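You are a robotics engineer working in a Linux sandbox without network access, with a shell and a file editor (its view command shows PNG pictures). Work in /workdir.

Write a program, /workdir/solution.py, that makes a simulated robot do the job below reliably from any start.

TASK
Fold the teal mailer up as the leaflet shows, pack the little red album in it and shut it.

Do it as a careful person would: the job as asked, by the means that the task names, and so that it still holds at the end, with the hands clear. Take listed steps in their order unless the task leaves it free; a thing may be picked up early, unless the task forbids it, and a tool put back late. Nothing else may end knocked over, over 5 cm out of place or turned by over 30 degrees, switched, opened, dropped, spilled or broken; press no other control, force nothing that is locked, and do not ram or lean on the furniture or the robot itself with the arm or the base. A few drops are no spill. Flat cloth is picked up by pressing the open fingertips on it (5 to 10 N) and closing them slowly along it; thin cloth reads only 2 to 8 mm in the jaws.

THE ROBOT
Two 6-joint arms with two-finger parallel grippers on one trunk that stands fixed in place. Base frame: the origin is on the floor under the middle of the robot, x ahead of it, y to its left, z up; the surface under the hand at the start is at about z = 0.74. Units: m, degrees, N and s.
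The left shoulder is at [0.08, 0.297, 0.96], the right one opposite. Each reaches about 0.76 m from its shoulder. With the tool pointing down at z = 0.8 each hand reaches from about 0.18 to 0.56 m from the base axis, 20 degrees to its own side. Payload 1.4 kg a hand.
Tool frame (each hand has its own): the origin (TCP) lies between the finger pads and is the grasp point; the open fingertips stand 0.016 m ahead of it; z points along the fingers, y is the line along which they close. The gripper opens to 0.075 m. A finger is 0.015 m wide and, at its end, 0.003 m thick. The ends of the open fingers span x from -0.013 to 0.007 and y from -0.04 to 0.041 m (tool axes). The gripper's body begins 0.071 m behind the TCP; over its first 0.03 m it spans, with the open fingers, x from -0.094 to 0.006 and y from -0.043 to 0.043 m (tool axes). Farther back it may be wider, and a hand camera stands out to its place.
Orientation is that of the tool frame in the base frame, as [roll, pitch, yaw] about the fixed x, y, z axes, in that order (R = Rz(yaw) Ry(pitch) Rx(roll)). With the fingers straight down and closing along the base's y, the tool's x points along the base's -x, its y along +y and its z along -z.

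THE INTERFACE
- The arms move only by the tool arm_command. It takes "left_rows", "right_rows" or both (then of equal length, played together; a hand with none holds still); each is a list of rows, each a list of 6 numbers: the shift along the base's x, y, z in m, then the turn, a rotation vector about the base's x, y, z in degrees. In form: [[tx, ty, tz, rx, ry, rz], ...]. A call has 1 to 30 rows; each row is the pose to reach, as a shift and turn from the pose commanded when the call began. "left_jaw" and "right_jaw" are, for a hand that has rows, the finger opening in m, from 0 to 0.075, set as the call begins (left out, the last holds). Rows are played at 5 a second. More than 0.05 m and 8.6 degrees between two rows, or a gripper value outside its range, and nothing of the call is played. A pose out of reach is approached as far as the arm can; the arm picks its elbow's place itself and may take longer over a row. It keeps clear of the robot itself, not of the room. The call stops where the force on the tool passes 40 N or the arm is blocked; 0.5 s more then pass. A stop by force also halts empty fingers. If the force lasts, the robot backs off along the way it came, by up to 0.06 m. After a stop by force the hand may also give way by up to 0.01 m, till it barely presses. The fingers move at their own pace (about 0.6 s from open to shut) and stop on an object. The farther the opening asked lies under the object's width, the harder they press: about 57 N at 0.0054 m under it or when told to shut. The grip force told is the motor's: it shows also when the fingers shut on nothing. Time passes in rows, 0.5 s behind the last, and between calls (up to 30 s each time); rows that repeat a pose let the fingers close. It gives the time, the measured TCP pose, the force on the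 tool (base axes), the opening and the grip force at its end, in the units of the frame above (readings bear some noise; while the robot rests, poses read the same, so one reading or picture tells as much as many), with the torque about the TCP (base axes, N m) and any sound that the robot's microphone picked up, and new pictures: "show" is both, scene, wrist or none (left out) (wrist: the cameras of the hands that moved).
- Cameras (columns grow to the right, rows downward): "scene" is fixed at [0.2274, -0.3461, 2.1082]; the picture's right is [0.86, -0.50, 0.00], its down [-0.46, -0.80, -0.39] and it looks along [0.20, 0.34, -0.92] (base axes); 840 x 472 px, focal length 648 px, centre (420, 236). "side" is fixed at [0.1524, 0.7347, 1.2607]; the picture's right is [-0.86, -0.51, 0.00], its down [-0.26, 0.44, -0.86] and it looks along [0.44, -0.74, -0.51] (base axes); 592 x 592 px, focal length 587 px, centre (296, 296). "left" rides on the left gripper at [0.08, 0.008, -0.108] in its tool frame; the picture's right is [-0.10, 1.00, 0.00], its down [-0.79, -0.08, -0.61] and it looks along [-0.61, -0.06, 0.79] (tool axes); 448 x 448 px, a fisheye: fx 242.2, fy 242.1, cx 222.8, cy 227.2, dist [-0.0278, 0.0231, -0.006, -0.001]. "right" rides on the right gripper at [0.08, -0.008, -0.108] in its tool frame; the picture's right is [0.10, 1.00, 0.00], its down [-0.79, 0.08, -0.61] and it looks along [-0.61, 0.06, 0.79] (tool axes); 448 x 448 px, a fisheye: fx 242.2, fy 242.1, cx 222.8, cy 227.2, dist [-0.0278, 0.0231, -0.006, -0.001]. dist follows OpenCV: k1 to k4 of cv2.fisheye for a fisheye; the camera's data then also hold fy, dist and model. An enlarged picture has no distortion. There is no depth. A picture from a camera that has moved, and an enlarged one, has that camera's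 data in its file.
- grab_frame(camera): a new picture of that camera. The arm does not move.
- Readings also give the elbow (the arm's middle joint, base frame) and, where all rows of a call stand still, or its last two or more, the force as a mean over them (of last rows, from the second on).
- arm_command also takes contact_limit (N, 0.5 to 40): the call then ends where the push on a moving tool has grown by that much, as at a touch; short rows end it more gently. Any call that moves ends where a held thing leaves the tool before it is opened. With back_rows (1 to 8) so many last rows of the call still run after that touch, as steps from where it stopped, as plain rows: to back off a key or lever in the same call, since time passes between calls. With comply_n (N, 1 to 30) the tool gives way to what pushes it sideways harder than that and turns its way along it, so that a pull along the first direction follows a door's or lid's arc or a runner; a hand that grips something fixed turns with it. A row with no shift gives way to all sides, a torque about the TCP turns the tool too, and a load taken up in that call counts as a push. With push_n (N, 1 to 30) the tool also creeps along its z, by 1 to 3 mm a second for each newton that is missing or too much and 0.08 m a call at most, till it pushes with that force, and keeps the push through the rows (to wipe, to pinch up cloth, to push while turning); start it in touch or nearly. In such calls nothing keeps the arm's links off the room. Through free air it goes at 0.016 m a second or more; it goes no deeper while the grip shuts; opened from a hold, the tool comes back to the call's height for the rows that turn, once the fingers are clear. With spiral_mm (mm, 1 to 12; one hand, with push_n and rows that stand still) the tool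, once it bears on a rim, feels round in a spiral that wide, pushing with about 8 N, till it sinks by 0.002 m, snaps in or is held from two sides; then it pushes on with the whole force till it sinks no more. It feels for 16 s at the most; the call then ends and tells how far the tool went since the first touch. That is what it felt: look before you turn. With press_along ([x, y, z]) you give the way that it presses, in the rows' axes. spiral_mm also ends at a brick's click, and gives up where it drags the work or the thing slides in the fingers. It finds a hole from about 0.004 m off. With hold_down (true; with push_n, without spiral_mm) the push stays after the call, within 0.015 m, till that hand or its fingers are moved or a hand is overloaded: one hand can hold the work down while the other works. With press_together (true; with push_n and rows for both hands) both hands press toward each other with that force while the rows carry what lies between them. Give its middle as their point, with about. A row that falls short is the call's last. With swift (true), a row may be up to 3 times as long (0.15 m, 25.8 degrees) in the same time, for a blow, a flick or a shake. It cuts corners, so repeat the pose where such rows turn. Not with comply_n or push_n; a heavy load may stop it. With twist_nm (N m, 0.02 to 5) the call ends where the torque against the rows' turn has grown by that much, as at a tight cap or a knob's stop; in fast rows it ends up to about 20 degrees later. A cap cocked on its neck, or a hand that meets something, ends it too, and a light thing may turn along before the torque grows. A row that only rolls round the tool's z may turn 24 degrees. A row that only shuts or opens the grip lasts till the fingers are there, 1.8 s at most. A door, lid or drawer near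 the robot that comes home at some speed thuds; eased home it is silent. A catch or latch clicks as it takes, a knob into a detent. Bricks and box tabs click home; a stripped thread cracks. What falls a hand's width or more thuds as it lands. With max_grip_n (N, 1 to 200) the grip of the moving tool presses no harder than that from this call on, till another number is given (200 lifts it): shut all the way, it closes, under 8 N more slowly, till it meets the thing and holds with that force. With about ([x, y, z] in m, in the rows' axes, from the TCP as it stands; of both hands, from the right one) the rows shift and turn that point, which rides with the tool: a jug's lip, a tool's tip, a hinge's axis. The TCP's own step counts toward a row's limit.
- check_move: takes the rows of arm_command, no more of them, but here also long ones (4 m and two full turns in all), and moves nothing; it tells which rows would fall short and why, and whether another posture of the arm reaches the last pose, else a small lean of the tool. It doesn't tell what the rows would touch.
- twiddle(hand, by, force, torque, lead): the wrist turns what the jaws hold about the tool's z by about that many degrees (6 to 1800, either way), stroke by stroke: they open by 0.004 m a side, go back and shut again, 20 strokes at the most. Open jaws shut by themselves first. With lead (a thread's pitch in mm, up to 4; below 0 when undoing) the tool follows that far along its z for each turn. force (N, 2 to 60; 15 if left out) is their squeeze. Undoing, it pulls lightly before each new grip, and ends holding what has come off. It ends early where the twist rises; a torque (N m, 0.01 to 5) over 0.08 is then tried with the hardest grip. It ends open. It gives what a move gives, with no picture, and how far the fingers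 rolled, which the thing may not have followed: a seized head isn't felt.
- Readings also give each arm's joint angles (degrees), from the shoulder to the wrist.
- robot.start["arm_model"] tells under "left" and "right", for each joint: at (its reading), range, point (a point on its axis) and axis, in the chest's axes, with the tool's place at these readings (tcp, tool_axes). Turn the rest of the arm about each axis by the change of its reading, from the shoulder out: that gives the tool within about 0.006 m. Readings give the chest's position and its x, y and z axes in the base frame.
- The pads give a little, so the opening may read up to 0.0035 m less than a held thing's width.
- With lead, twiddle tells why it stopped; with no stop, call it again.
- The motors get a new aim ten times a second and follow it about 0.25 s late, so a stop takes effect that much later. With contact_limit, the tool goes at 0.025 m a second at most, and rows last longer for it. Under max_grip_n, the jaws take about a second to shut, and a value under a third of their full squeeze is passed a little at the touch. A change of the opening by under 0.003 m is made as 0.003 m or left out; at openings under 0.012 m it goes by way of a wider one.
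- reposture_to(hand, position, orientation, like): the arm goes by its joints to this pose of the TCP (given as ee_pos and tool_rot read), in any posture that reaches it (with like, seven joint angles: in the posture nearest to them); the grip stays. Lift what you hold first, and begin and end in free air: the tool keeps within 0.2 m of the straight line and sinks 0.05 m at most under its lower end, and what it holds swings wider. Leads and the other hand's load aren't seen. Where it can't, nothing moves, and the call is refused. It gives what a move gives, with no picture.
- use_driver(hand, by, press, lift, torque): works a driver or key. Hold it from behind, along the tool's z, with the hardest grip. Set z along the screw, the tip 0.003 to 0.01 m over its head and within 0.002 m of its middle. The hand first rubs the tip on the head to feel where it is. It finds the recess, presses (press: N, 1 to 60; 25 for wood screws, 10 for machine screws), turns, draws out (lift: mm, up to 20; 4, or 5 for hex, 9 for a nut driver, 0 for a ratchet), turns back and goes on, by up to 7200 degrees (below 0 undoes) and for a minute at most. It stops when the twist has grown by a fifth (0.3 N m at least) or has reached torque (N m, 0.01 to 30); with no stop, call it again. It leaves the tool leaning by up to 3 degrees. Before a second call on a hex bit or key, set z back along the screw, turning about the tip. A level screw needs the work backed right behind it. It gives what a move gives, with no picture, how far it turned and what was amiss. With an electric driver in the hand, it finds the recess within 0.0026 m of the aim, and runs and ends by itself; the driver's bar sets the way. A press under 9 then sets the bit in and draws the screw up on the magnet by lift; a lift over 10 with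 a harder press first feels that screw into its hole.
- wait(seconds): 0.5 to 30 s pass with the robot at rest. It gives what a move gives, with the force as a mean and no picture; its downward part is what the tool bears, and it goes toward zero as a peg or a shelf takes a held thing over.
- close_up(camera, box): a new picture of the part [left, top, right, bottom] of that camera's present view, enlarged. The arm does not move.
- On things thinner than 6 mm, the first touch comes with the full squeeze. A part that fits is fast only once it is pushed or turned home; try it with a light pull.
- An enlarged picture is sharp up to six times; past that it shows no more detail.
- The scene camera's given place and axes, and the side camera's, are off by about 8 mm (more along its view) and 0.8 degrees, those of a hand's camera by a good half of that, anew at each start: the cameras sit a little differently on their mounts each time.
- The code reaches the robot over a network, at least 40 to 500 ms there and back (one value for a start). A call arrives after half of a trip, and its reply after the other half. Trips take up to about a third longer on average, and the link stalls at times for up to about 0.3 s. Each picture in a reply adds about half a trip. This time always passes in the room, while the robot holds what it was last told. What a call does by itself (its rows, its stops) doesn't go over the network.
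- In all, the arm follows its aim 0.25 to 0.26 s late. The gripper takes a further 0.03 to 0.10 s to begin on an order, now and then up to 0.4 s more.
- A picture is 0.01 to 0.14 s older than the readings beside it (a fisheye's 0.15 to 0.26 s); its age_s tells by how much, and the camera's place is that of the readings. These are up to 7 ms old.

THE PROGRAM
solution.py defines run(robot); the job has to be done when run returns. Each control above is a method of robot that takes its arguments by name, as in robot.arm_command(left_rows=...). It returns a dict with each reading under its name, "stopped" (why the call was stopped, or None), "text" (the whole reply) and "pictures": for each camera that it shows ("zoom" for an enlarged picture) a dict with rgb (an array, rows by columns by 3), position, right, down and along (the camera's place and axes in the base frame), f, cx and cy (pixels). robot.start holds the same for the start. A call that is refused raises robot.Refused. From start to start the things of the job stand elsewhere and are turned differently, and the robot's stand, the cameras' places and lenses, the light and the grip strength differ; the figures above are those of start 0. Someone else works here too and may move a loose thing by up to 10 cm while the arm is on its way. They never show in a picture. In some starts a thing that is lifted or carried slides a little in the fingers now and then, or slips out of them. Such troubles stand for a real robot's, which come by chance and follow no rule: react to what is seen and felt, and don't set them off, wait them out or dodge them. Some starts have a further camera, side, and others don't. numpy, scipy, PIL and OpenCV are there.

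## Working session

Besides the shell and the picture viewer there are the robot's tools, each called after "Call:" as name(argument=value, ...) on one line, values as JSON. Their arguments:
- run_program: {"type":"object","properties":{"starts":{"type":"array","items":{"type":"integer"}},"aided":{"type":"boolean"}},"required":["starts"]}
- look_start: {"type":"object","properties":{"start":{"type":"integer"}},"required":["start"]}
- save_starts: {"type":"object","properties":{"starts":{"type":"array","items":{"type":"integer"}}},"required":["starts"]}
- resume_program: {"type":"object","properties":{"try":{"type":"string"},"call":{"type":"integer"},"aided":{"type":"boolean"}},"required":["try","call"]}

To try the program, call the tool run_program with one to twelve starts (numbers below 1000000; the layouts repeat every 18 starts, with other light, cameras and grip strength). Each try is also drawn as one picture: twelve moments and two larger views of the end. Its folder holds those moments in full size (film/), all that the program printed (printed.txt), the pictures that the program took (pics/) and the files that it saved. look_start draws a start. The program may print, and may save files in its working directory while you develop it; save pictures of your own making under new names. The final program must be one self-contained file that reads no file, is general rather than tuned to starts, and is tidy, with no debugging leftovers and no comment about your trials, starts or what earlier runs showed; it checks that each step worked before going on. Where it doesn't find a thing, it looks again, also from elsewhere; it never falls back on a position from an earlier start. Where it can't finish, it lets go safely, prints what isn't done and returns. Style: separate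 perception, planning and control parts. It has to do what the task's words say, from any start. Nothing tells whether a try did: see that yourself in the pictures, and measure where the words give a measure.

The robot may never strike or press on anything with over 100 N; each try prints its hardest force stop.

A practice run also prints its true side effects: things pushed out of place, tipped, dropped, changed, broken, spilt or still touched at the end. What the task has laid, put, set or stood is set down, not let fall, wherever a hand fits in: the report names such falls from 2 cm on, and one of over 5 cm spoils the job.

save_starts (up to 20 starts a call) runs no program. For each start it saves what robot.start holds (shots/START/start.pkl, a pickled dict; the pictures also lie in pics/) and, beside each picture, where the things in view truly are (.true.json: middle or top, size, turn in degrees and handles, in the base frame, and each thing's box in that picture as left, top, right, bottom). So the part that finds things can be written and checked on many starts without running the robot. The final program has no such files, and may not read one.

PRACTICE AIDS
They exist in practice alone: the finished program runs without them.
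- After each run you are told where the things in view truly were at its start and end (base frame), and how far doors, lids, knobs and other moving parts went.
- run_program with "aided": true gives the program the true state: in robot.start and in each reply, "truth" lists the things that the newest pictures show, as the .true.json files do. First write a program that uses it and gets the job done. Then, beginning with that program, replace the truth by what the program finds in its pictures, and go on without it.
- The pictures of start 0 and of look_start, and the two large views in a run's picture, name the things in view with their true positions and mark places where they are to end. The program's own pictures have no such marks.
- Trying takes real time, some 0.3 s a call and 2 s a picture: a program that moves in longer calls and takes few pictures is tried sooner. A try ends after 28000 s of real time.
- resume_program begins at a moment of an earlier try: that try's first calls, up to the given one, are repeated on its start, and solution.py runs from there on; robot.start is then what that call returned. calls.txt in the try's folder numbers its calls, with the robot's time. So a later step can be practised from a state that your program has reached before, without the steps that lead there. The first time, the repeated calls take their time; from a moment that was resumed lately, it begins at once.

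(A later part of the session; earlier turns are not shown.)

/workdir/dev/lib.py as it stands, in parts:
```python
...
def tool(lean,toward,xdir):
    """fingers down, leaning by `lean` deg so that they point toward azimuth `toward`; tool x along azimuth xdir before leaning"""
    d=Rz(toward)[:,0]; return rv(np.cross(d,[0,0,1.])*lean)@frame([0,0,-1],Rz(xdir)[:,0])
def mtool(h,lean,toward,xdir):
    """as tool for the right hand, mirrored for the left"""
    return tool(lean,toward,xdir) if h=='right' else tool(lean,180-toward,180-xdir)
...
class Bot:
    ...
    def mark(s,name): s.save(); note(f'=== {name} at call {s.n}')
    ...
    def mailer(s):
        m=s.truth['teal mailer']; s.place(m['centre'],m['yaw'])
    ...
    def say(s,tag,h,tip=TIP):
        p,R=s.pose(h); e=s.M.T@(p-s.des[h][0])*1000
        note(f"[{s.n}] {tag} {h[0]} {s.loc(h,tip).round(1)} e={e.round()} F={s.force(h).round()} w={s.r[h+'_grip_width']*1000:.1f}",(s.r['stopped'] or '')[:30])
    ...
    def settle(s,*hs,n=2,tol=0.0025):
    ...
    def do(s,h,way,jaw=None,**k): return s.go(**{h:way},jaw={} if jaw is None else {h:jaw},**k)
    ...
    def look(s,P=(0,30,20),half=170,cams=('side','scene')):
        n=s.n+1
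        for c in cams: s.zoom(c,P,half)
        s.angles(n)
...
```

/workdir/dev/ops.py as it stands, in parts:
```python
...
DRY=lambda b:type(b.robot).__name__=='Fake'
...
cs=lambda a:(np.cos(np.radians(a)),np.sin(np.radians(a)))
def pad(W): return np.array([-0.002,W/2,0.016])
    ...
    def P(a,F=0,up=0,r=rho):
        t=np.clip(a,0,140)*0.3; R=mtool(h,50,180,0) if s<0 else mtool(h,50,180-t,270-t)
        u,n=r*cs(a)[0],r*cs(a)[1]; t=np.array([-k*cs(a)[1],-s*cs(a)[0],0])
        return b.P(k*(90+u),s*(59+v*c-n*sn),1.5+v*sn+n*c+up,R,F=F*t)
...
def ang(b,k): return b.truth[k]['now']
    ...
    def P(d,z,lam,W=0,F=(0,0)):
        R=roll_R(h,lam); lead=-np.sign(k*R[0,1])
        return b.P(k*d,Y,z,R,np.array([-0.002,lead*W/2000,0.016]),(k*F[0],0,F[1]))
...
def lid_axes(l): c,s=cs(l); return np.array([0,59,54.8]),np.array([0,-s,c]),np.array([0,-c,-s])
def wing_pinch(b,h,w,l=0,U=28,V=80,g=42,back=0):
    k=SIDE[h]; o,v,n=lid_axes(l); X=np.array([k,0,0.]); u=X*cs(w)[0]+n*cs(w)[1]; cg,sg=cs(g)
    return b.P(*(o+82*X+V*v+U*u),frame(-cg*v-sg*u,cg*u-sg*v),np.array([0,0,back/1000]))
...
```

```bash
cd /workdir; cat dev/box.py dev/plan.py dev/kin.py dev/geom.py; cat dev/show.sh dev/dry.py
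```

```text
import numpy as np, cv2
from kin import *
def _arc(cx,cy,r,a0,a1,n=5): return [(cx+r*np.cos(t),cy+r*np.sin(t)) for t in np.radians(np.linspace(a0,a1,n))]
PANELS={'base':(None,None,None,[(-93.2,-59),(93.2,-59),(93.2,59),(-93.2,59)]),
 'fw':('base',(0,-59),(0,-1),[(-90,-59),(-90,-111.3)]+_arc(0,-111.3,10,180,0,7)+[(90,-111.3),(90,-59)]),
 'bw':('base',(0,59),(0,1),[(-90,59),(90,59),(90,112.3),(-90,112.3)]),
 'l':('bw',(0,112.3),(0,1),[(-82,112.3),(82,112.3),(82,226.7),(-82,226.7)]),
 'tf':('l',(0,226.7),(0,1),[(-77.5,226.7),(77.5,226.7)]+_arc(57.5,253,20,0,90)+_arc(-57.5,253,20,90,180))}
for n,s in (('r',1),('l',-1)):
    m=lambda pts,t=1:[(s*x,t*y) for x,y in pts]
    ear=[(89.9,61.5),(141,61.5),(145,65),(145,93),(120,108),(89.9,109.5)]
    PANELS[n+'fe']=('fw',(s*89.9,0),(s,0),m(ear,-1)); PANELS[n+'be']=('bw',(s*89.9,0),(s,0),m(ear))
    PANELS[n+'lw']=('l',(s*82,0),(s,0),m([(82,115),(95,119.5),(110,135),(126,165),(126,204),(82,219)]))
    PANELS[n+'ow']=('base',(s*93.2,0),(s,0),m([(93.2,-59.5),(146.4,-59.5),(146.4,59.5),(93.2,59.5)]))
    PANELS[n+'wt']=(n+'ow',(s*146.4,0),(s,0),m([(146.4,-56.3),(153.1,-56.3),(153.1,56.3),(146.4,56.3)]))
    PANELS[n+'iw']=(n+'wt',(s*153.1,0),(s,0),m([(153.1,-56),(204.5,-53),(204.5,-40),(207.7,-39),(207.7,-23),(204.5,-22),(204.5,22),(207.7,23),(207.7,39),(204.5,40),(204.5,53),(153.1,56)]))
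def frames(ang):
    T={'base':(np.eye(3),np.zeros(3))}
    for k,(par,pt,out,_) in PANELS.items():
        if par is None: continue
        Rp,tp=T[par]; o=np.array([*pt,1.5]); R=rv(np.cross([*out,0],[0,0,1.])*ang.get(k,0)); T[k]=(Rp@R,tp+Rp@(o-R@o))
    return T
def at(ang,k,p): R,t=frames(ang)[k]; return R@np.array(p,float)+t
_G={}
for k,v in PANELS.items():
    poly=np.array(v[3],'f4'); lo,hi=poly.min(0),poly.max(0)
    g=[(x,y,1.5) for x in np.arange(lo[0],hi[0],5) for y in np.arange(lo[1],hi[1],5) if cv2.pointPolygonTest(poly,(float(x),float(y)),False)>=0]
    for a,b in zip(poly,np.roll(poly,-1,0)): g+=[(*(a+(b-a)*t),1.5) for t in np.linspace(0,1,int(np.linalg.norm(b-a)/5)+2)]
    _G[k]=np.array(g)
def cloud(ang): T=frames(ang); return {k:_G[k]@T[k][0].T+T[k][1] for k in PANELS}
import sys; sys.path.insert(0,"/workdir/dev")
import os; os.makedirs('/tmp/dry',exist_ok=True); os.chdir('/tmp/dry')
from ops import *
from geom import *
class B(Bot):
    def __init__(s,c=WORK[0],yaw=WORK[1]): s.place(c,yaw)
def pts(h,w,jaw=0): return hand_points(h,w[0],w[1],jaw)
def mg(h,w): return margin(h,w[0],w[1])
def card_gap(b,P,w,shape,skip=(),deep=-0.02):
    L=(P-w[0])@w[1]; T=cKDTree((P[L[:,2]<deep]-b.c)@b.M*1000)
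    d={k:T.query(v,distance_upper_bound=60)[0].min() for k,v in box.cloud(shape).items() if k not in skip}; k=min(d,key=d.get); return round(min(d[k],60)),k
def low(P,w): L=(P-w[0])@w[1]; return (P[L[:,2]<-0.015][:,2].min()-0.74)*1000
def score(b,h,w,shape,other=None,jaw=0,skip=(),deep=-0.01,detail=False):
    m=mg(h,w)
    if m<0: return (-99,) if detail else -99
    P=pts(h,w,jaw); cg=card_gap(b,P,w,shape,skip,deep); lo=low(P,w); pg=platform_gap(P[:-300])*1000
    og=gap(P,other)*1000-12 if other is not None else 99
    v=min(cg[0],lo,pg,og,m*2)
    return (round(v),cg,round(lo),round(pg),round(og),round(m)) if detail else v
def search(b,h,tipf,shape,other=None,leans=range(0,81,10),tows=range(-180,180,15),xds=range(-180,180,30),top=4,into=None,**k):
    out=[]
    for l in leans:
        for t in (tows if l else [0]):
            for x in xds:
                w=tipf(tool(l,t,x))
                if (into is None or tool(l,t,x)[:,2]@into>0.1) and mg(h,w)>2: out.append((score(b,h,w,shape,other,**k),l,t,x))
    out.sort(reverse=True)
    for o in out[:top]: print('   ',o[1:],score(b,h,tipf(tool(*o[1:])),shape,other,detail=True,**k))
    return out
import numpy as np
from scipy.spatial.transform import Rotation as Rot
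def rpy(a): return Rot.from_euler('xyz',a,degrees=True).as_matrix()
def rv(v): return Rot.from_rotvec(v,degrees=True).as_matrix()
def logR(R): return Rot.from_matrix(R).as_rotvec(degrees=True)
def unit(v): v=np.asarray(v,float); return v/np.linalg.norm(v)
class Model:
    def __init__(s,m,chest=(0,0,0.96)):
        idx=[0,1,3,4,5,6]
        s.at=np.array(m['at'])[idx]; s.rng=np.array(m['range'])[idx]
        s.pt=np.array(m['point'])[idx]+chest; s.ax=np.array([unit(m['axis'][i]) for i in idx])
        s.tcp=np.array(m['tcp'])+chest
        U,_,V=np.linalg.svd(np.array(m['tool_axes']).T); s.R=U@V
    def fk(s,q,all=False):
        R=np.eye(3);t=np.zeros(3);pts=[];axs=[]
        for i in range(6):
            pts.append(R@s.pt[i]+t);axs.append(R@s.ax[i])
            Ri=rv(s.ax[i]*(q[i]-s.at[i]))
            t=t+R@(s.pt[i]-Ri@s.pt[i]);R=R@Ri
        if all: return R@s.tcp+t,R@s.R,np.array(pts),np.array(axs)
        return R@s.tcp+t,R@s.R

BASE={'left':np.array([0.06,0.3,0.96]),'right':np.array([0.06,-0.3,0.96])}
LIM=np.array([[-140,140],[-88,118],[2,175],[-88,88],[-88,88],[-118,118.]])
def Rz(a): return rv([0,0,a])
def ik(hand,p,R):
    """azimuth, shoulder, elbow, wrist pitch, wrist yaw, roll; None if too far"""
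    W=p-R@np.array([0.044,0,0.1662])-BASE[hand]
    psi=np.arctan2(W[1],W[0]); c,s=np.cos(psi),np.sin(psi)
    A=np.array([[c,s,0],[-s,c,0],[0,0,1]]); Rr=A@R; z=Rr[:,2]
    beta=np.arcsin(np.clip(z[1],-1,1)); phi=np.arctan2(z[0],z[2])%(2*np.pi)
    r=np.hypot(W[0],W[1])-0.02-0.0741*np.sin(phi); h=W[2]-0.0741*np.cos(phi)
    D=np.hypot(r,h); L1,L2=0.264,0.2522
    ce=(D*D-L1*L1-L2*L2)/(2*L1*L2)
    if ce>1: return None
    e=np.arccos(max(ce,-1)); q2=np.arctan2(r,h)-np.arctan2(L2*np.sin(e),L1+L2*np.cos(e))
    q4=e+np.radians(13.76); q5=phi-q2-q4
    x0=np.array([np.cos(phi),0,-np.sin(phi)]); y0=np.cross(z,x0)
    roll=np.arctan2(Rr[:,0]@y0,Rr[:,0]@x0)
    return np.degrees([psi,q2,q4,q5,beta,roll])
def margin(hand,p,R):
    q=ik(hand,p,R)
    if q is None: return -99.
    m=np.minimum(q-LIM[:,0],LIM[:,1]-q); m[2]=min(q[2]-30,LIM[2,1]-q[2])
    return m.min()
def fk(hand,q):
    """returns tcp, R, joint points, joint axes"""
    psi,q2,q4,q5,b,ro=np.radians(q)
    c,s=np.cos(psi),np.sin(psi); A=np.array([[c,-s,0],[s,c,0],[0,0,1]])
    d=lambda a:np.array([np.sin(a),0,np.cos(a)])
    S=np.array([0.02,0,0]);E=S+0.264*d(q2);P=E+0.2522*d(q2+q4-np.radians(13.76));phi=q2+q4+q5
    W=P+0.0741*d(phi); Y=np.array([0,1.,0]); z=d(phi)*np.cos(b)+Y*np.sin(b)
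    x0=np.array([np.cos(phi),0,-np.sin(phi)]); y0=np.cross(z,x0)
    x=x0*np.cos(ro)+y0*np.sin(ro); R=np.array([x,np.cross(z,x),z]).T
    p=W+R@np.array([0.044,0,0.1662])
    pts=np.array([[0,0,0],S,E,P,W,W])@A.T+BASE[hand]
    axs=np.array([[0,0,1],Y,Y,Y,-x0,z])@A.T
    return A@p+BASE[hand],A@R,pts,axs
def frame(z,xhint):
    z=unit(z); x=unit(np.asarray(xhint,float)-z*(z@np.asarray(xhint,float))); return np.array([x,np.cross(z,x),z]).T
import numpy as np
from kin import *
from scipy.spatial import cKDTree
def hexa(A,B,d=0.006):
    """surface points of a frustum between two rectangles (x0,x1,y0,y1,z)"""
    A=np.array(A);B=np.array(B);out=[]
    n=max(2,int(abs(A[4]-B[4])/d)+2)
    for i,t in enumerate(np.linspace(0,1,n)):
        x0,x1,y0,y1,z=A+(B-A)*t
        xs=np.linspace(x0,x1,int(abs(x1-x0)/d)+2);ys=np.linspace(y0,y1,int(abs(y1-y0)/d)+2)
        G=np.array([(x,y,z) for a,x in enumerate(xs) for c,y in enumerate(ys) if i in(0,n-1) or a in(0,len(xs)-1) or c in(0,len(ys)-1)]);out.append(G)
    return np.vstack(out)
def tube(a,b,r,d=0.01):
    a=np.array(a,float);b=np.array(b,float);F=frame(b-a,[0.3,0.5,0.8]);n=max(6,int(6.28*r/d))
    ring=np.array([[np.cos(t),np.sin(t),0] for t in np.linspace(0,6.283,n,endpoint=False)])@F.T
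    return np.vstack([a+(b-a)*t+ring*r for t in np.linspace(0,1,int(np.linalg.norm(b-a)/d)+2)]+[a+ring*r/2,b+ring*r/2])
FINGER=np.vstack([hexa((-.008,.005,0,.0025,.016),(-.035,.006,0,.011,-.02),.004),hexa((-.035,.006,0,.011,-.02),(-.06,.006,0,.026,-.048)),hexa((-.06,.006,0,.026,-.048),(-.094,.006,0,.026,-.058)),hexa((-.094,.006,0,.026,-.058),(-.094,.006,0,.026,-.075))])
BODY=np.vstack([hexa((-.094,.006,-.043,.043,-.071),(-.094,.006,-.043,.043,-.095)),tube((-.044,0,-.09),(-.044,0,-.195),.03),hexa((.07,.098,-.02,.02,-.10),(.07,.098,-.02,.02,-.13)),tube((-.015,0,-.14),(.08,0,-.12),.007),hexa((-.095,-.07,-.012,.012,-.095),(-.095,-.07,-.012,.012,-.125))])
def hand_points(h,p,R,w,arm=True):
    f=FINGER+[0,w/2,0]; P=np.vstack([f,f*[1,-1,1],BODY])@R.T+p
    q=ik(h,p,R)
    if q is None or not arm: return P
    _,_,pts,axs=fk(h,q); W=pts[4];o=-axs[4]*-1
    return np.vstack([P,tube(W+o*0.02,W+o*0.085,.032),tube(pts[3]+o*0.04,W+o*0.04,.035),tube(pts[3]-axs[3]*.035,pts[3]+axs[3]*.035,.035),tube(pts[2],pts[3],.035,.015)])
def gap(A,B): return min(0.1,cKDTree(A).query(B,distance_upper_bound=0.1)[0].min())
def platform_gap(P):
    d=np.maximum(np.maximum([-0.1,-0.39,0.85]-P,P-[0.135,0.39,0.895]),0); return np.linalg.norm(d,axis=1).min()
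#!/bin/bash
cat $(ls -d /workdir/runs/* | tail -1)/notes.txt | cut -c1-220 | sed -E "${F:-s/^//}" | tail -${N:-70}; [ -n "$1" ] && /workdir/dev/mont.py last 'pics/*zoom.png' "$@"; true
#!/usr/bin/env python3
import sys,os,pickle,json,glob,numpy as np
os.makedirs('/tmp/dry',exist_ok=True); os.chdir('/tmp/dry')
if os.path.exists('notes.txt'): os.remove('notes.txt')
sys.path.insert(0,'/workdir'); sys.path.insert(0,'/workdir/dev')
import lib,box; from lib import *; from geom import *
st=sys.argv[1]
class Fake:
    class Refused(Exception): pass
    dry=True
    def __init__(s):
        s.start=pickle.load(open(f'/workdir/shots/{st}/start.pkl','rb'))
        s.start['truth']=[t for f in glob.glob(f'/workdir/shots/{st}/pics/*.true.json') for t in json.load(open(f))['things']]
    def rep(s):
        b=BOT[0]; r=dict(b.r,stopped=None,text='',truth=[dict(b.truth['teal mailer'],centre=list(b.c),yaw=b.yaw)])
        for h in HANDS: r[h+'_ee_pos']=list(b.des[h][0]); r[h+'_tool_rot']=list(Rot.from_matrix(b.des[h][1]).as_euler('xyz',degrees=True))
        return r
    def arm_command(s,**k):
        b=BOT[0]; r=s.rep(); prev={h:b.pose(h) for h in HANDS}; worst=[9,9,99,9]; near={}
        for h in HANDS:
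            if h+'_jaw' in k: r[h+'_grip_width']=k[h+'_jaw']
        n=len(k.get('left_rows') or k.get('right_rows'))
        for i in sorted(set(list(range(0,n,2))+[n-1])):
            P={}; shape=b.shape(b) if callable(b.shape) else b.shape
            for h in HANDS:
                p,R=prev[h]
                if h+'_rows' in k: p,R=b.plan[h][i][:2]
                P[h]=hand_points(h,p,R,r[h+'_grip_width']); worst[1]=min(worst[1],platform_gap(P[h][:-300])); worst[2]=min(worst[2],margin(h,p,R))
                L=(P[h]-p)@R; worst[3]=min(worst[3],P[h][L[:,2]<-0.015][:,2].min()-0.74)
                if i==n-1 or not b.mem.get('moving'):
                    T=cKDTree((P[h][L[:,2]<-0.025]-b.c)@b.M*1000)
                    for name,pts in box.cloud(shape).items():
                        d=T.query(pts,distance_upper_bound=7)[0].min()
                        if d<7: near[h[0]+':'+name]=round(min(d,near.get(h[0]+':'+name,9)))
            worst[0]=min(worst[0],gap(P['left'],P['right']))
        out=[f'{t} {v:.0f}' for t,v,lim in (('hands',worst[0]*1000,15),('platform',worst[1]*1000,15),('joint',worst[2],6),('table',worst[3]*1000,6)) if v<lim]
        if out or near: print(f'call {b.n}:',*out,near or '')
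        return r
    def __getattr__(s,n): return lambda **k:s.rep()
BOT=[]; init=Bot.__init__
def ini(s,*a,**k): BOT.append(s); init(s,*a,**k)
Bot.__init__=ini
import solution
try: solution.run(Fake()); print('dry ok',BOT[0].n,'calls')
except RuntimeError as e: print('FAIL',e)
```

View /workdir/start0/pics/000_scene.png

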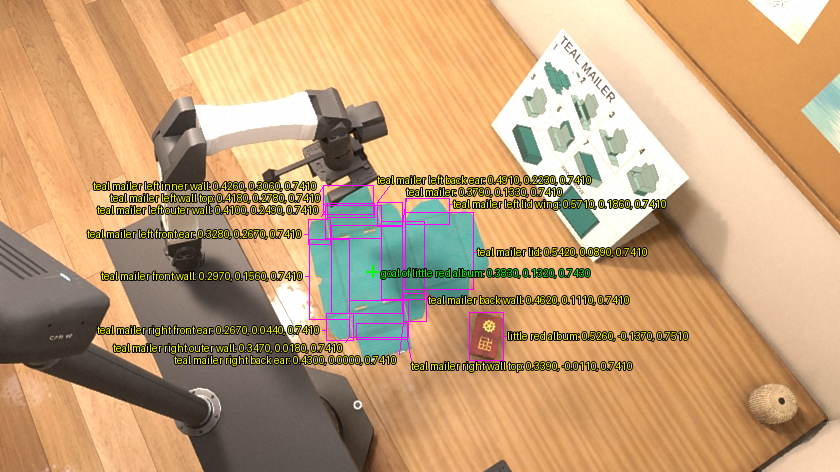

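```bash
cd /workdir; ls runs | tail -8; ls runs/053*; ls runs/053*/pics; cat dev/mont.py; F='s/ (l|r)(be|fe|iw|ow|wt)=[0-9]+//g;s/array//g' dev/show.sh 4 330 0:; cat shots/14/pics/000_scene.true.json | python3 -c "
import json,sys
for t in json.load(sys.stdin)['things']: print({k:v for k,v in t.items() if k not in ('box',)})" | cut -c1-330 | head -30
```

```text
046_start14
047_start14
048_start14
049_start14
050_start14
051_start14
052_start14
053_start14
calls.txt
film
film.png
log.pkl
notes.txt
pics
printed.txt
solution.py
284_zoom.json
284_zoom.png
291_zoom.json
291_zoom.png
292_zoom.json
292_zoom.png
294_zoom.json
294_zoom.png
295_zoom.json
295_zoom.png
297_zoom.json
297_zoom.png
298_zoom.json
298_zoom.png
300_zoom.json
300_zoom.png
301_zoom.json
301_zoom.png
303_zoom.json
303_zoom.png
304_zoom.json
304_zoom.png
#!/usr/bin/env python3
"""mont.py RUN pattern cols size [slice]"""
import sys,glob,cv2,numpy as np,os
run=sorted(glob.glob(f'/workdir/runs/{sys.argv[1]}*'))[-1] if sys.argv[1]!='last' else sorted(glob.glob('/workdir/runs/*'))[-1]
fs=sorted(glob.glob(f'{run}/{sys.argv[2]}')); cols=int(sys.argv[3]); S=int(sys.argv[4])
if len(sys.argv)>5:
    a=sys.argv[5]
    fs=[fs[int(i)] for i in a.split(',')] if ':' not in a else eval(f'fs[{a}]')
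ims=[]
for f in fs:
    im=cv2.imread(f);H,W=im.shape[:2]
    if W>H: im=im[:,(W-H)//2:(W+H)//2]
    im=cv2.resize(im,(S,S),interpolation=cv2.INTER_AREA)
    for c,t in (((0,0,0),3),((255,255,255),1)): cv2.putText(im,os.path.basename(f)[:-4],(3,14),0,0.45,c,t)
    ims.append(im)
while len(ims)%cols: ims.append(np.zeros((S,S,3),np.uint8))
if os.path.exists('/tmp/a.png'): os.remove('/tmp/a.png')
cv2.imwrite('/tmp/a.png',np.vstack([np.hstack(ims[i:i+cols]) for i in range(0,len(ims),cols)])); print(run,len(fs))
    settle ('l', ([7. , 7.1, 5.4]), ([ 0.6,  2.7, -4.3,  3. , -3.3, -0.4]), ([-1,  1,  1, -1,  1, -1])) ('r', ([ 0.9, -2.8, -2.1]), ([-0.2, -0. ,  0.6,  0. ,  0.5, -0.3]), ([ 1,  1,  1, -1, 
    settle ('l', ([ 3.7,  8.3, 10.3]), ([ 0.3,  0.3, -2.4,  1. , -1.3, -0.4]), ([-1, -1,  1, -1,  1,  1])) ('r', ([-0.2,  3.1,  1.5]), ([-0.1,  0.2, -0.6, -0. , -0. ,  0.1]), ([ 1,  1, -1, -
    settled ('l', ([ 4.7,  8.3, 10.8]), ([ 0.2,  0.3, -2.5,  1.2, -1.3, -0.1])) ('r', ([ 0.8,  0.9, -0.3]), ([-0.1,  0.1, -0.1, -0. , -0. , -0.1]))
[235] wing l [-92.6  68.6 134.9] e=[ 5.  9. 10.] F=[-1.  2. -0.] w=2.1 
[235] wing r [ 99.1  58.4 124.6] e=[ 1. -1.  0.] F=[-0.  4.  0.] w=2.1 
       bw=90 fw=89 llw=6 l=2 rlw=-5 [-5.  8.  2.] -5 1
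=== carried at call 238
       bw=91 fw=89 llw=98 l=14 rlw=93 [1. 2. 4.] -2 2
       bw=91 fw=89 llw=98 l=35 rlw=91 [ 1. -0.  5.] -4 3
=== swung at call 244
       bw=91 fw=89 llw=55 l=16 rlw=51 [ 2. -2.  1.] -3 0
       bw=91 fw=89 llw=55 l=16 rlw=51 [ 2. -2.  1.] -3 0
=== wings in at call 250
/workdir/runs/053_start14 11
{'name': 'teal mailer', 'centre': [0.43, 0.047, 0.741], 'size': [0.186, 0.118, 0.003], 'yaw': -79.0, 'tilt': 0, 'foot_top_z': [0.74, 0.743]}
{'name': 'little red album', 'centre': [0.632, -0.148, 0.751], 'size': [0.056, 0.09, 0.022], 'yaw': -163.0, 'tilt': 0, 'foot_top_z': [0.74, 0.762]}
{'name': 'teal mailer inside', 'top': [0.434, 0.048, 0.743], 'size': [0.142, 0.091], 'yaw': -79.0}
{'name': 'teal mailer left front ear', 'centre': [0.326, 0.145, 0.741], 'handles': [[0.326, 0.166, 0.741]], 'moves': 'turns', 'axis': [0.98, 0.19, 0.0], 'pivot': [0.329, 0.119, 0.741], 'now': -0.0, 'shut_open': [90.0, 0.0]}
{'name': 'teal mailer front wall', 'centre': [0.347, 0.031, 0.741], 'moves': 'turns', 'axis': [-0.19, 0.98, 0.0], 'pivot': [0.372, 0.036, 0.741], 'now': 0.0, 'shut_open': [90.0, 0.0]}
{'name': 'teal mailer left outer wall', 'centre': [0.408, 0.165, 0.741], 'moves': 'turns', 'axis': [0.98, 0.19, 0.0], 'pivot': [0.413, 0.139, 0.741], 'now': -0.0, 'shut_open': [90.0, 0.0]}
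{'name': 'teal mailer left wall top', 'centre': [0.402, 0.194, 0.741], 'moves': 'turns', 'axis': [0.98, 0.19, 0.0], 'pivot': [0.403, 0.191, 0.741], 'now': 0.0, 'shut_open': [90.0, 0.0]}
{'name': 'teal mailer left inner wall', 'centre': [0.397, 0.223, 0.741], 'handles': [[0.393, 0.241, 0.741]], 'moves': 'turns', 'axis': [0.98, 0.19, 0.0], 'pivot': [0.402, 0.197, 0.741], 'now': 0.0, 'shut_open': [90.0, 0.0]}
{'name': 'teal mailer right front ear', 'centre': [0.369, -0.083, 0.741], 'handles': [[0.377, -0.103, 0.741]], 'moves': 'turns', 'axis': [-0.98, -0.19, 0.0], 'pivot': [0.362, -0.057, 0.741], 'now': -0.0, 'shut_open': [90.0, 0.0]}
{'name': 'teal mailer left back ear', 'centre': [0.491, 0.177, 0.741], 'handles': [[0.484, 0.196, 0.741]], 'moves': 'turns', 'axis': [0.98, 0.19, 0.0], 'pivot': [0.498, 0.151, 0.741], 'now': 0.0, 'shut_open': [90.0, 0.0]}
{'name': 'teal mailer back wall', 'centre': [0.515, 0.063, 0.741], 'moves': 'turns', 'axis': [0.19, -0.98, 0.0], 'pivot': [0.488, 0.058, 0.741], 'now': -0.0, 'shut_open': [90.0, 0.0]}
{'name': 'teal mailer right outer wall', 'centre': [0.453, -0.071, 0.741], 'moves': 'turns', 'axis': [-0.98, -0.19, 0.0], 'pivot': [0.448, -0.045, 0.741], 'now': -0.0, 'shut_open': [90.0, 0.0]}
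{'name': 'teal mailer right wall top', 'centre': [0.458, -0.1, 0.741], 'moves': 'turns', 'axis': [-0.98, -0.19, 0.0], 'pivot': [0.458, -0.097, 0.741], 'now': 0.0, 'shut_open': [90.0, 0.0]}
{'name': 'teal mailer right back ear', 'centre': [0.535, -0.051, 0.741], 'handles': [[0.535, -0.073, 0.741]], 'moves': 'turns', 'axis': [-0.98, -0.19, 0.0], 'pivot': [0.532, -0.025, 0.741], 'now': 0.0, 'shut_open': [90.0, 0.0]}
{'name': 'teal mailer right inner wall', 'centre': [0.464, -0.129, 0.741], 'handles': [[0.467, -0.147, 0.741]], 'moves': 'turns', 'axis': [-0.98, -0.19, 0.0], 'pivot': [0.459, -0.103, 0.741], 'now': 0.0, 'shut_open': [90.0, 0.0]}
{'name': 'teal mailer left lid wing', 'centre': [0.579, 0.178, 0.741], 'handles': [[0.589, 0.197, 0.741]], 'moves': 'turns', 'axis': [0.98, 0.19, 0.0], 'pivot': [0.58, 0.159, 0.741], 'now': 0.0, 'shut_open': [90.0, 0.0]}
```

View /tmp/a.png

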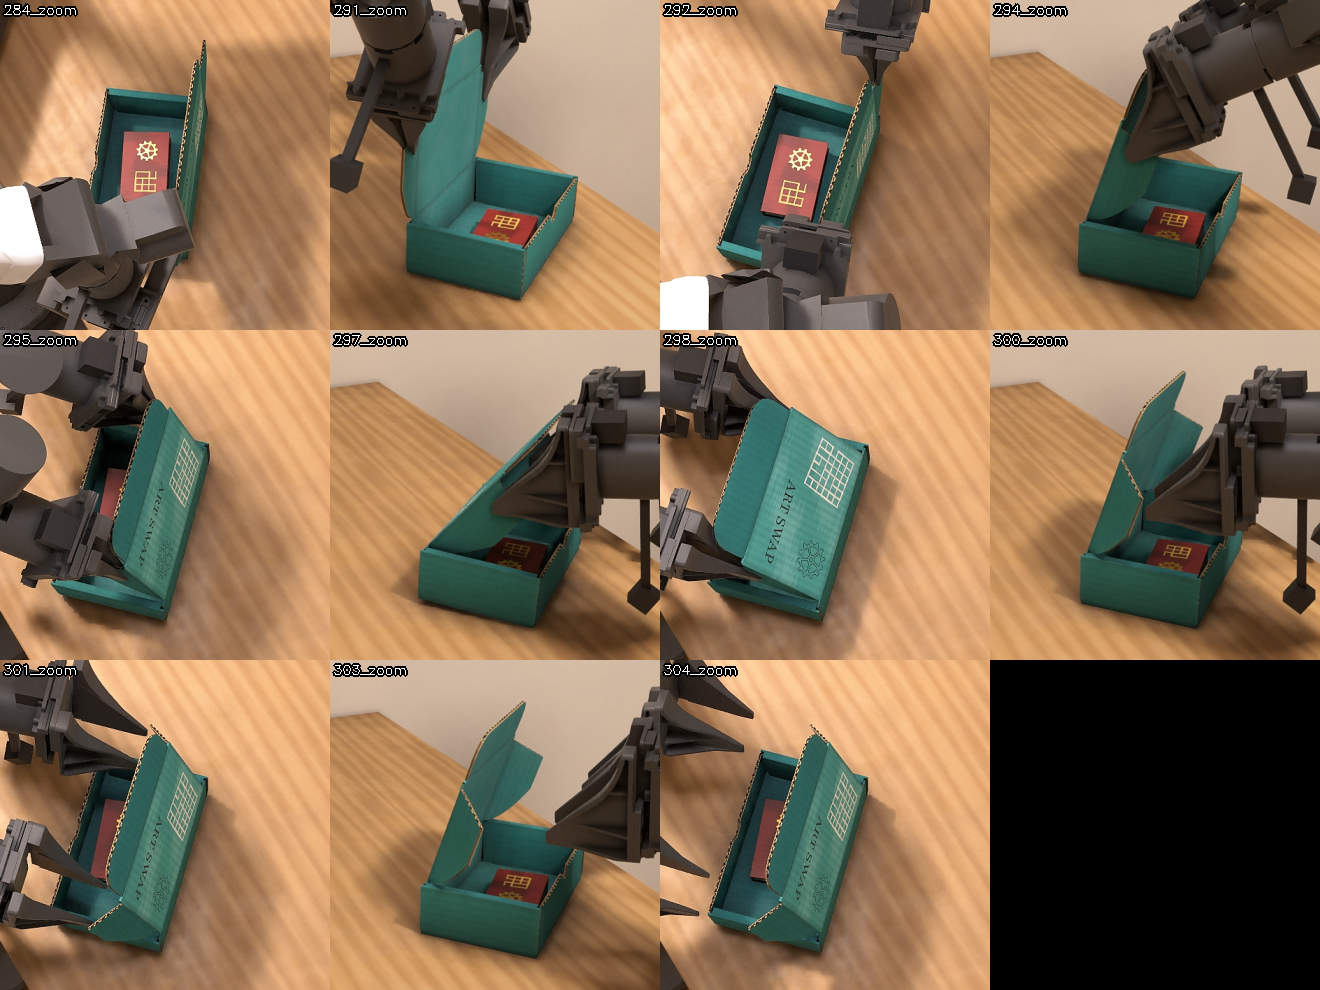

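```bash
cd /workdir; cat >> dev/ops.py <<'E'

def wedge(b,l,t,tb,W,s,X=45,lean=20,F=(0,0,0)):
    """right hand astride the tuck's crease; the front finger on the tuck at angle t, s from the crease"""
    o,v,n=lid_axes(l); d=v*cs(t)[0]+n*cs(t)[1]; m=-v*cs(t)[1]+n*cs(t)[0]
    return b.P(*(o+114.4*v+s*d-1.5*m+[X,0,0]),rv([l+tb/2-90,0,0])@tool(lean,180,0),pad(W),F)
def on_lid(b,h,l,V,X,up=0,F=0,R=None):
    o,v,n=lid_axes(l); return b.P(*(o+V*v-(1.5+up)*n+[X,0,0]),mtool(h,40,180,270) if R is None else R,F=F*n)
def shut(b,l):
    h='right'; look=lambda:b.look((0,0,80),150); W=0.04
    b.do(h,wing_pinch(b,h,93,38),jaw=0.036,hold=3); b.do(h,wing_pinch(b,h,90,38,back=60),step=0.015); look(); b.mailer()
    if not DRY(b): l=ang(b,'lid')
    b.shape.update(l=l)
    p,R,_=wedge(b,l,-25,110,W,30); b.do(h,[(p+b.M@[0.08,-0.03,0.06],R),(p+[0,0,0.04],R),(p,R)],jaw=W,turn=8); b.settle(h); look()
    b.do(h,[wedge(b,l,t,110,W,s) for t,s in ((0,28),(30,27),(60,27),(85,28),(108,30))],step=0.008); b.say('wedge',h,pad(W)); look()
    W=0.031; b.do(h,wedge(b,l,118,118,W,29),jaw=W,ramp=3); look(); b.mark('wedge')
    b.do('left',wing_pinch(b,'left',93,38),jaw=0.036,hold=3); b.do('left',wing_pinch(b,'left',90,38,back=70),step=0.015); look(); b.mailer()
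    b.do(h,[wedge(b,a,118,118,W,29) for a in np.linspace(l,60,4)[1:]],step=0.008); look()
    b.do(h,[wedge(b,a,118,118,W,29) for a in (68,75)],step=0.008); b.say('swung',h,pad(W)); look(); b.mark('tuck entered')
E
cat > solution.py <<'E'
import sys; sys.path.insert(0,'/workdir/dev')
from ops import *
def run(robot):
    b=Bot(robot,('053_start14',244))
    b.shape=dict(bw=90,fw=89,lbe=90,lfe=90,low=90,lwt=90,liw=90,rfe=90,rbe=90,row=90,rwt=90,riw=90,llw=90,rlw=90,l=35)
    shut(b,35)
E
dev/dry.py 14
```

```text
call 252: {'r:tf': 1}
call 255: {'r:tf': 1}
call 258: {'r:tf': 1}
call 259: {'r:tf': 1}
call 262: {'r:tf': 1, 'r:l': 2}
dry ok 267 calls
```

Call:
resume_program(try="053_start14", call=244, aided=true)

```text
start 14: the program ran to its end; ended at 621 s after 24 calls; force stops 0; side effects: swap box lid is still touched; swap box flap is still touched; picture: runs/054_start14/film.png
truly, at the start (base frame, m): teal mailer middle [0.43, 0.047, 0.741], turned -79.0 degrees; little red album middle [0.632, -0.148, 0.751], turned -163.0 degrees; teal mailer inside top [0.434, 0.048, 0.743], turned -79.0 degrees; teal mailer left front ear middle [0.326, 0.145, 0.741], turned to -0.0 degrees (shut 90.0, open 0.0); teal mailer front wall middle [0.347, 0.031, 0.741], turned to 0.0 degrees (shut 90.0, open 0.0); teal mailer left outer wall middle [0.408, 0.165, 0.741], turned to -0.0 degrees (shut 90.0, open 0.0); teal mailer left wall top middle [0.402, 0.194, 0.741], turned to 0.0 degrees (shut 90.0, open 0.0); teal mailer left inner wall middle [0.397, 0.223, 0.741], turned to 0.0 degrees (shut 90.0, open 0.0); teal mailer right front ear middle [0.369, -0.083, 0.741], turned to -0.0 degrees (shut 90.0, open 0.0); teal mailer left back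 ear middle [0.491, 0.177, 0.741], turned to 0.0 degrees (shut 90.0, open 0.0); teal mailer back wall middle [0.515, 0.063, 0.741], turned to -0.0 degrees (shut 90.0, open 0.0); teal mailer right outer wall middle [0.453, -0.071, 0.741], turned to -0.0 degrees (shut 90.0, open 0.0); teal mailer right wall top middle [0.458, -0.1, 0.741], turned to 0.0 degrees (shut 90.0, open 0.0); teal mailer right back ear middle [0.535, -0.051, 0.741], turned to 0.0 degrees (shut 90.0, open 0.0); teal mailer right inner wall middle [0.464, -0.129, 0.741], turned to 0.0 degrees (shut 90.0, open 0.0); teal mailer left lid wing middle [0.579, 0.178, 0.741], turned to 0.0 degrees (shut 90.0, open 0.0)
truly, at the end (base frame, m): teal mailer middle [0.469, 0.011, 0.741], turned -97.0 degrees; little red album middle [0.456, 0.022, 0.754], turned -1.0 degrees; teal mailer inside top [0.473, 0.011, 0.743], turned -97.0 degrees; teal mailer tuck flap middle [0.39, 0.021, 0.804], turned to -1.2 degrees (shut 90.0, open 0.0); teal mailer right front ear middle [0.425, -0.074, 0.767], turned to 89.5 degrees (shut 90.0, open 0.0); teal mailer right wall top middle [0.458, -0.078, 0.795], turned to 86.0 degrees (shut 90.0, open 0.0); teal mailer right lid wing middle [0.456, -0.07, 0.779], turned to 88.6 degrees (shut 90.0, open 0.0); teal mailer front wall middle [0.41, 0.018, 0.768], turned to 89.5 degrees (shut 90.0, open 0.0); teal mailer lid middle [0.469, 0.011, 0.798], turned to 84.6 degrees (shut 90.0, open 0.0); teal mailer right inner wall middle [0.458, -0.075, 0.769], turned to 93.2 degrees (shut 90.0, open 0.0); teal mailer right outer wall middle [0.457, -0.082, 0.768], turned to 89.5 degrees (shut 90.0, open 0.0); teal mailer left wall top middle [0.479, 0.101, 0.794], turned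 to 90.8 degrees (shut 90.0, open 0.0); teal mailer back wall middle [0.526, 0.004, 0.768], turned to 91.4 degrees (shut 90.0, open 0.0); teal mailer left lid wing middle [0.476, 0.093, 0.779], turned to 88.6 degrees (shut 90.0, open 0.0); teal mailer left inner wall middle [0.479, 0.097, 0.768], turned to 88.4 degrees (shut 90.0, open 0.0); teal mailer left outer wall middle [0.48, 0.104, 0.768], turned to 89.5 degrees (shut 90.0, open 0.0)
truly, parts that move: teal mailer left front ear turns from 90 (shut) to 0 (open) degrees: -0 at the start, -0 to -0 on the way, -0 at the end; teal mailer front wall turns from 90 (shut) to 0 (open) degrees: 0 at the start, 0 to 89.5 on the way, 89.5 at the end; teal mailer left outer wall turns from 90 (shut) to 0 (open) degrees: -0 at the start, -0 to 89.5 on the way, 89.5 at the end; teal mailer left wall top turns from 90 (shut) to 0 (open) degrees: 0 at the start, 0 to 90.9 on the way, 90.8 at the end; teal mailer left inner wall turns from 90 (shut) to 0 (open) degrees: 0 at the start, 0 to 88.4 on the way, 88.4 at the end; teal mailer right front ear turns from 90 (shut) to 0 (open) degrees: -0 at the start, -0 to 89.5 on the way, 89.5 at the end; teal mailer left back ear turns from 90 (shut) to 0 (open) degrees: 0 at the start, 0 to 0 on the way, 0 at the end; teal mailer back wall turns from 90 (shut) to 0 (open) degrees: -0 at the start, -0 to 91.5 on the way, 91.4 at the end
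```

```bash
cd /workdir; F='s/ (l|r)(be|fe|iw|ow|wt)=[0-9]+//g;s/array//g' dev/show.sh 7 224 1:
```

```text
       bw=91 fw=89 llw=98 l=34 rlw=84 [0. 5. 8.] -3 5
    settle ('r', ([ 0.5, -1.4, -2.4]), ([ 0.1,  0. ,  0.5, -0.1, -0.2,  0.2]), ([ 1, -1,  1, -1, -1,  1]))
    settle ('r', ([-0.7,  0.6,  0.2]), ([ 0.1,  0.1, -0.2, -0. , -0.1, -0. ]), ([ 1, -1, -1, -1,  1, -1]))
       bw=91 fw=89 llw=98 l=33 rlw=83 [-0.  3. 10.] 1 6
[253] wedge r [ 43.5 -14.7 146. ] e=[-1.  9. 19.] F=[ 2. -3.  6.] w=40.3 
       bw=92 fw=89 llw=97 l=37 rlw=85 [-7. -6.  1.] 2 0
       bw=92 fw=89 llw=96 l=38 rlw=85 [-8. -5.  1.] 3 0
=== wedge at call 258
       bw=91 fw=90 llw=85 l=38 rlw=85 [-9. -0.  1.] 1 0
       bw=91 fw=90 llw=88 l=69 rlw=88 [-3. 11.  1.] -6 0
[266] swung r [ 39.4 -44.8  60. ] e=[-5.  2.  4.] F=[-1. -1.  3.] w=31.1 
       bw=91 fw=90 llw=89 l=85 rlw=89 [-2. 14.  1.] -5 0
=== tuck entered at call 268
/workdir/runs/054_start14 14
```

View /tmp/a.png

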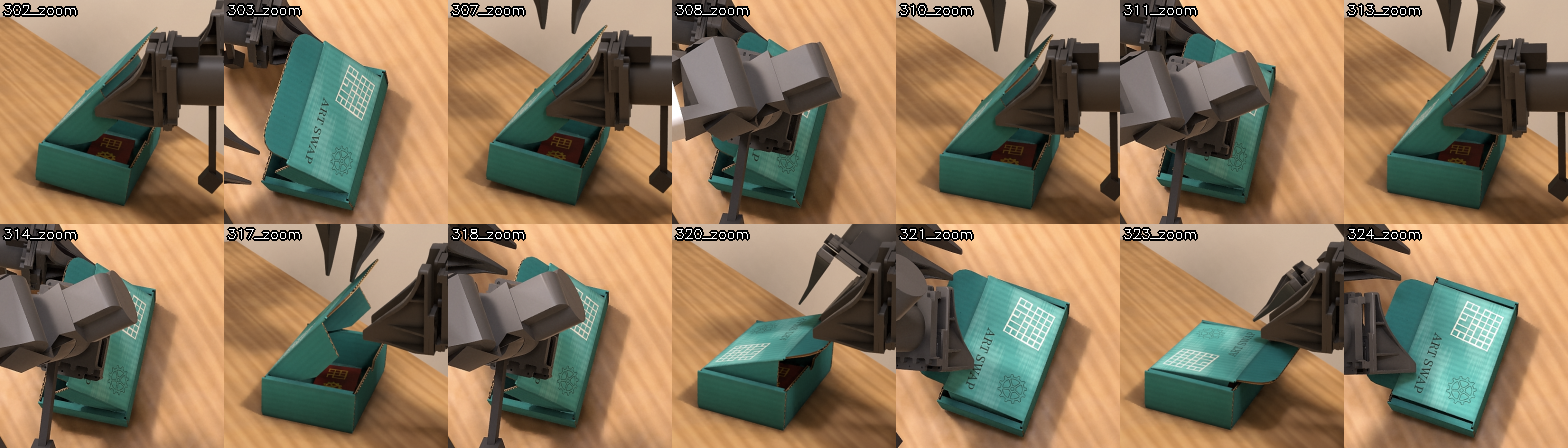

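```bash
cd /workdir; python3 - <<'E'
s=open('dev/ops.py').read()
i=s.index('def shut(b,l):')
s=s[:i]+'''def shut(b,l):
    h='right'; look=lambda:b.look((0,0,80),150); W=0.05
    b.do('left',(*b.des['left'],np.array([0,0,-4.])))
    b.do(h,wing_pinch(b,h,93,38),jaw=0.036,hold=3); b.do(h,wing_pinch(b,h,90,38,back=60),step=0.015); look(); b.mailer()
    if not DRY(b): l=ang(b,'lid')
    b.shape.update(l=l)
    p,R,_=wedge(b,l,-25,110,W,38); b.do(h,[(p+b.M@[0.08,-0.03,0.06],R),(p+[0,0,0.04],R),(p,R)],jaw=W,turn=8); b.settle(h); look()
    b.do(h,[wedge(b,l,t,110,W,s) for t,s in ((0,38),(25,38),(50,38))],step=0.008); b.say('wedge',h,pad(W)); look()
    b.do(h,[wedge(b,l,t,110,W,s) for t,s in ((75,37),(100,36))],step=0.008); b.say('wedge',h,pad(W)); look(); b.mark('tuck bent')
    W=0.031; b.do(h,wedge(b,l,118,118,W,29),jaw=W,ramp=3); look(); b.mark('wedge')
    b.do('left',wing_pinch(b,'left',93,38),jaw=0.036,hold=3); b.do('left',wing_pinch(b,'left',90,38,back=70),step=0.015); look(); b.mailer()
    b.do(h,[wedge(b,a,118,118,W,29) for a in np.linspace(l,60,4)[1:]],step=0.008); look()
    b.do(h,[wedge(b,a,118,118,W,29) for a in (68,75)],step=0.008); b.say('swung',h,pad(W)); look(); b.mark('tuck entered')
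'''
open('dev/ops.py','w').write(s)
E
dev/dry.py 14 | tail -3
```

```text
call 263: {'r:tf': 1}
call 266: {'r:tf': 1, 'r:l': 2}
dry ok 271 calls
```

Call:
resume_program(try="053_start14", call=244, aided=true)

```text
start 14: the program ran to its end; ended at 624 s after 28 calls; force stops 0; side effects: swap box lid is still touched; swap box flap is still touched; picture: runs/055_start14/film.png
truly, at the start (base frame, m): teal mailer middle [0.43, 0.047, 0.741], turned -79.0 degrees; little red album middle [0.632, -0.148, 0.751], turned -163.0 degrees; teal mailer inside top [0.434, 0.048, 0.743], turned -79.0 degrees; teal mailer left front ear middle [0.326, 0.145, 0.741], turned to -0.0 degrees (shut 90.0, open 0.0); teal mailer front wall middle [0.347, 0.031, 0.741], turned to 0.0 degrees (shut 90.0, open 0.0); teal mailer left outer wall middle [0.408, 0.165, 0.741], turned to -0.0 degrees (shut 90.0, open 0.0); teal mailer left wall top middle [0.402, 0.194, 0.741], turned to 0.0 degrees (shut 90.0, open 0.0); teal mailer left inner wall middle [0.397, 0.223, 0.741], turned to 0.0 degrees (shut 90.0, open 0.0); teal mailer right front ear middle [0.369, -0.083, 0.741], turned to -0.0 degrees (shut 90.0, open 0.0); teal mailer left back ear middle [0.491, 0.177, 0.741], turned to 0.0 degrees (shut 90.0, open 0.0); teal mailer back wall middle [0.515, 0.063, 0.741], turned to -0.0 degrees (shut 90.0, open 0.0); teal mailer right outer wall middle [0.453, -0.071, 0.741], turned to -0.0 degrees (shut 90.0, open 0.0); teal mailer right wall top middle [0.458, -0.1, 0.741], turned to 0.0 degrees (shut 90.0, open 0.0); teal mailer right back ear middle [0.535, -0.051, 0.741], turned to 0.0 degrees (shut 90.0, open 0.0); teal mailer right inner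 wall middle [0.464, -0.129, 0.741], turned to 0.0 degrees (shut 90.0, open 0.0); teal mailer left lid wing middle [0.579, 0.178, 0.741], turned to 0.0 degrees (shut 90.0, open 0.0)
truly, at the end (base frame, m): teal mailer middle [0.457, -0.004, 0.741], turned -95.0 degrees; little red album middle [0.445, 0.006, 0.754], turned 1.0 degrees; teal mailer inside top [0.461, -0.005, 0.743], turned -95.0 degrees; teal mailer tuck flap middle [0.378, 0.002, 0.802], turned to -1.1 degrees (shut 90.0, open 0.0); teal mailer front wall middle [0.398, 0.0, 0.768], turned to 89.5 degrees (shut 90.0, open 0.0); teal mailer lid middle [0.458, -0.004, 0.797], turned to 85.8 degrees (shut 90.0, open 0.0); teal mailer right wall top middle [0.45, -0.094, 0.795], turned to 86.0 degrees (shut 90.0, open 0.0); teal mailer right lid wing middle [0.448, -0.086, 0.778], turned to 88.6 degrees (shut 90.0, open 0.0); teal mailer right inner wall middle [0.45, -0.09, 0.769], turned to 93.2 degrees (shut 90.0, open 0.0); teal mailer right outer wall middle [0.45, -0.097, 0.768], turned to 89.5 degrees (shut 90.0, open 0.0); teal mailer left wall top middle [0.464, 0.086, 0.794], turned to 90.8 degrees (shut 90.0, open 0.0); teal mailer left front ear middle [0.431, 0.088, 0.767], turned to 89.5 degrees (shut 90.0, open 0.0); teal mailer back wall middle [0.515, -0.009, 0.768], turned to 91.4 degrees (shut 90.0, open 0.0); teal mailer left lid wing middle [0.462, 0.078, 0.778], turned to 88.6 degrees (shut 90.0, open 0.0); teal mailer left inner wall middle [0.464, 0.082, 0.768], turned to 88.4 degrees (shut 90.0, open 0.0); teal mailer left outer wall middle [0.465, 0.089, 0.768], turned to 89.5 degrees (shut 90.0, open 0.0)
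truly, parts that move: teal mailer left front ear turns from 90 (shut) to 0 (open) degrees: -0 at the start, -0 to 89.5 on the way, 89.5 at the end; teal mailer front wall turns from 90 (shut) to 0 (open) degrees: 0 at the start, 0 to 89.5 on the way, 89.5 at the end; teal mailer left outer wall turns from 90 (shut) to 0 (open) degrees: -0 at the start, -0 to 89.5 on the way, 89.5 at the end; teal mailer left wall top turns from 90 (shut) to 0 (open) degrees: 0 at the start, 0 to 90.9 on the way, 90.8 at the end; teal mailer left inner wall turns from 90 (shut) to 0 (open) degrees: 0 at the start, 0 to 88.4 on the way, 88.4 at the end; teal mailer right front ear turns from 90 (shut) to 0 (open) degrees: -0 at the start, -0 to 89.5 on the way, 89.5 at the end; teal mailer left back ear turns from 90 (shut) to 0 (open) degrees: 0 at the start, 0 to 0 on the way, 0 at the end; teal mailer back wall turns from 90 (shut) to 0 (open) degrees: -0 at the start, -0 to 91.5 on the way, 91.4 at the end
```

```bash
cd /workdir; F='s/ (l|r)(be|fe|iw|ow|wt)=[0-9]+//g;s/array//g' dev/show.sh 4 330 1::2
```

```text
       fw=89 llw=98 l=38 rlw=85 [-2. -4.  2.] -3 0
    settle ('r', ([ 1.7, -0.2,  3.1]), ([-0.1, -0.2, -0.4,  0.7, -0.2,  0. ]), ([ 1, -1,  1, -1, -1,  1]))
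    settle ('r', ([ 0.7, -0. , -2.3]), ([-0. ,  0. ,  0.4, -0.4, -0.1,  0.1]), ([ 1,  1,  1, -1,  1,  1]))
       bw=92 fw=89 llw=97 l=38 rlw=85 [0. 0. 2.] 1 0
[254] wedge r [ 45.3 -34.4 164.2] e=[ 1. 13. 17.] F=[-0.  3.  6.] w=49.9 
       bw=92 fw=89 llw=98 l=38 rlw=85 tf=10 [-1. -1.  1.] 0 0
[257] wedge r [ 35.6 -15.5 141.9] e=[-8. 19. 24.] F=[ 1. -1.  7.] w=49.9 
       bw=92 fw=89 llw=98 l=40 rlw=86 tf=2 [-2. -0.  1.] 0 0
=== tuck bent at call 259
       bw=91 fw=90 llw=97 l=40 rlw=86 tf=2 [-2.  1.  1.] 1 0
=== wedge at call 262
       fw=90 llw=86 l=41 rlw=86 [-1.  5.  1.] -1 0
       bw=91 fw=90 llw=88 l=70 rlw=88 [2. 6. 1.] -3 0
[270] swung r [ 41.9 -48.   57.3] e=[-3. -1.  1.] F=[-0.  0.  2.] w=31.1 
       bw=91 fw=90 llw=89 l=86 rlw=89 [7. 6. 1.] -1 0
=== tuck entered at call 272
/workdir/runs/055_start14 8
```

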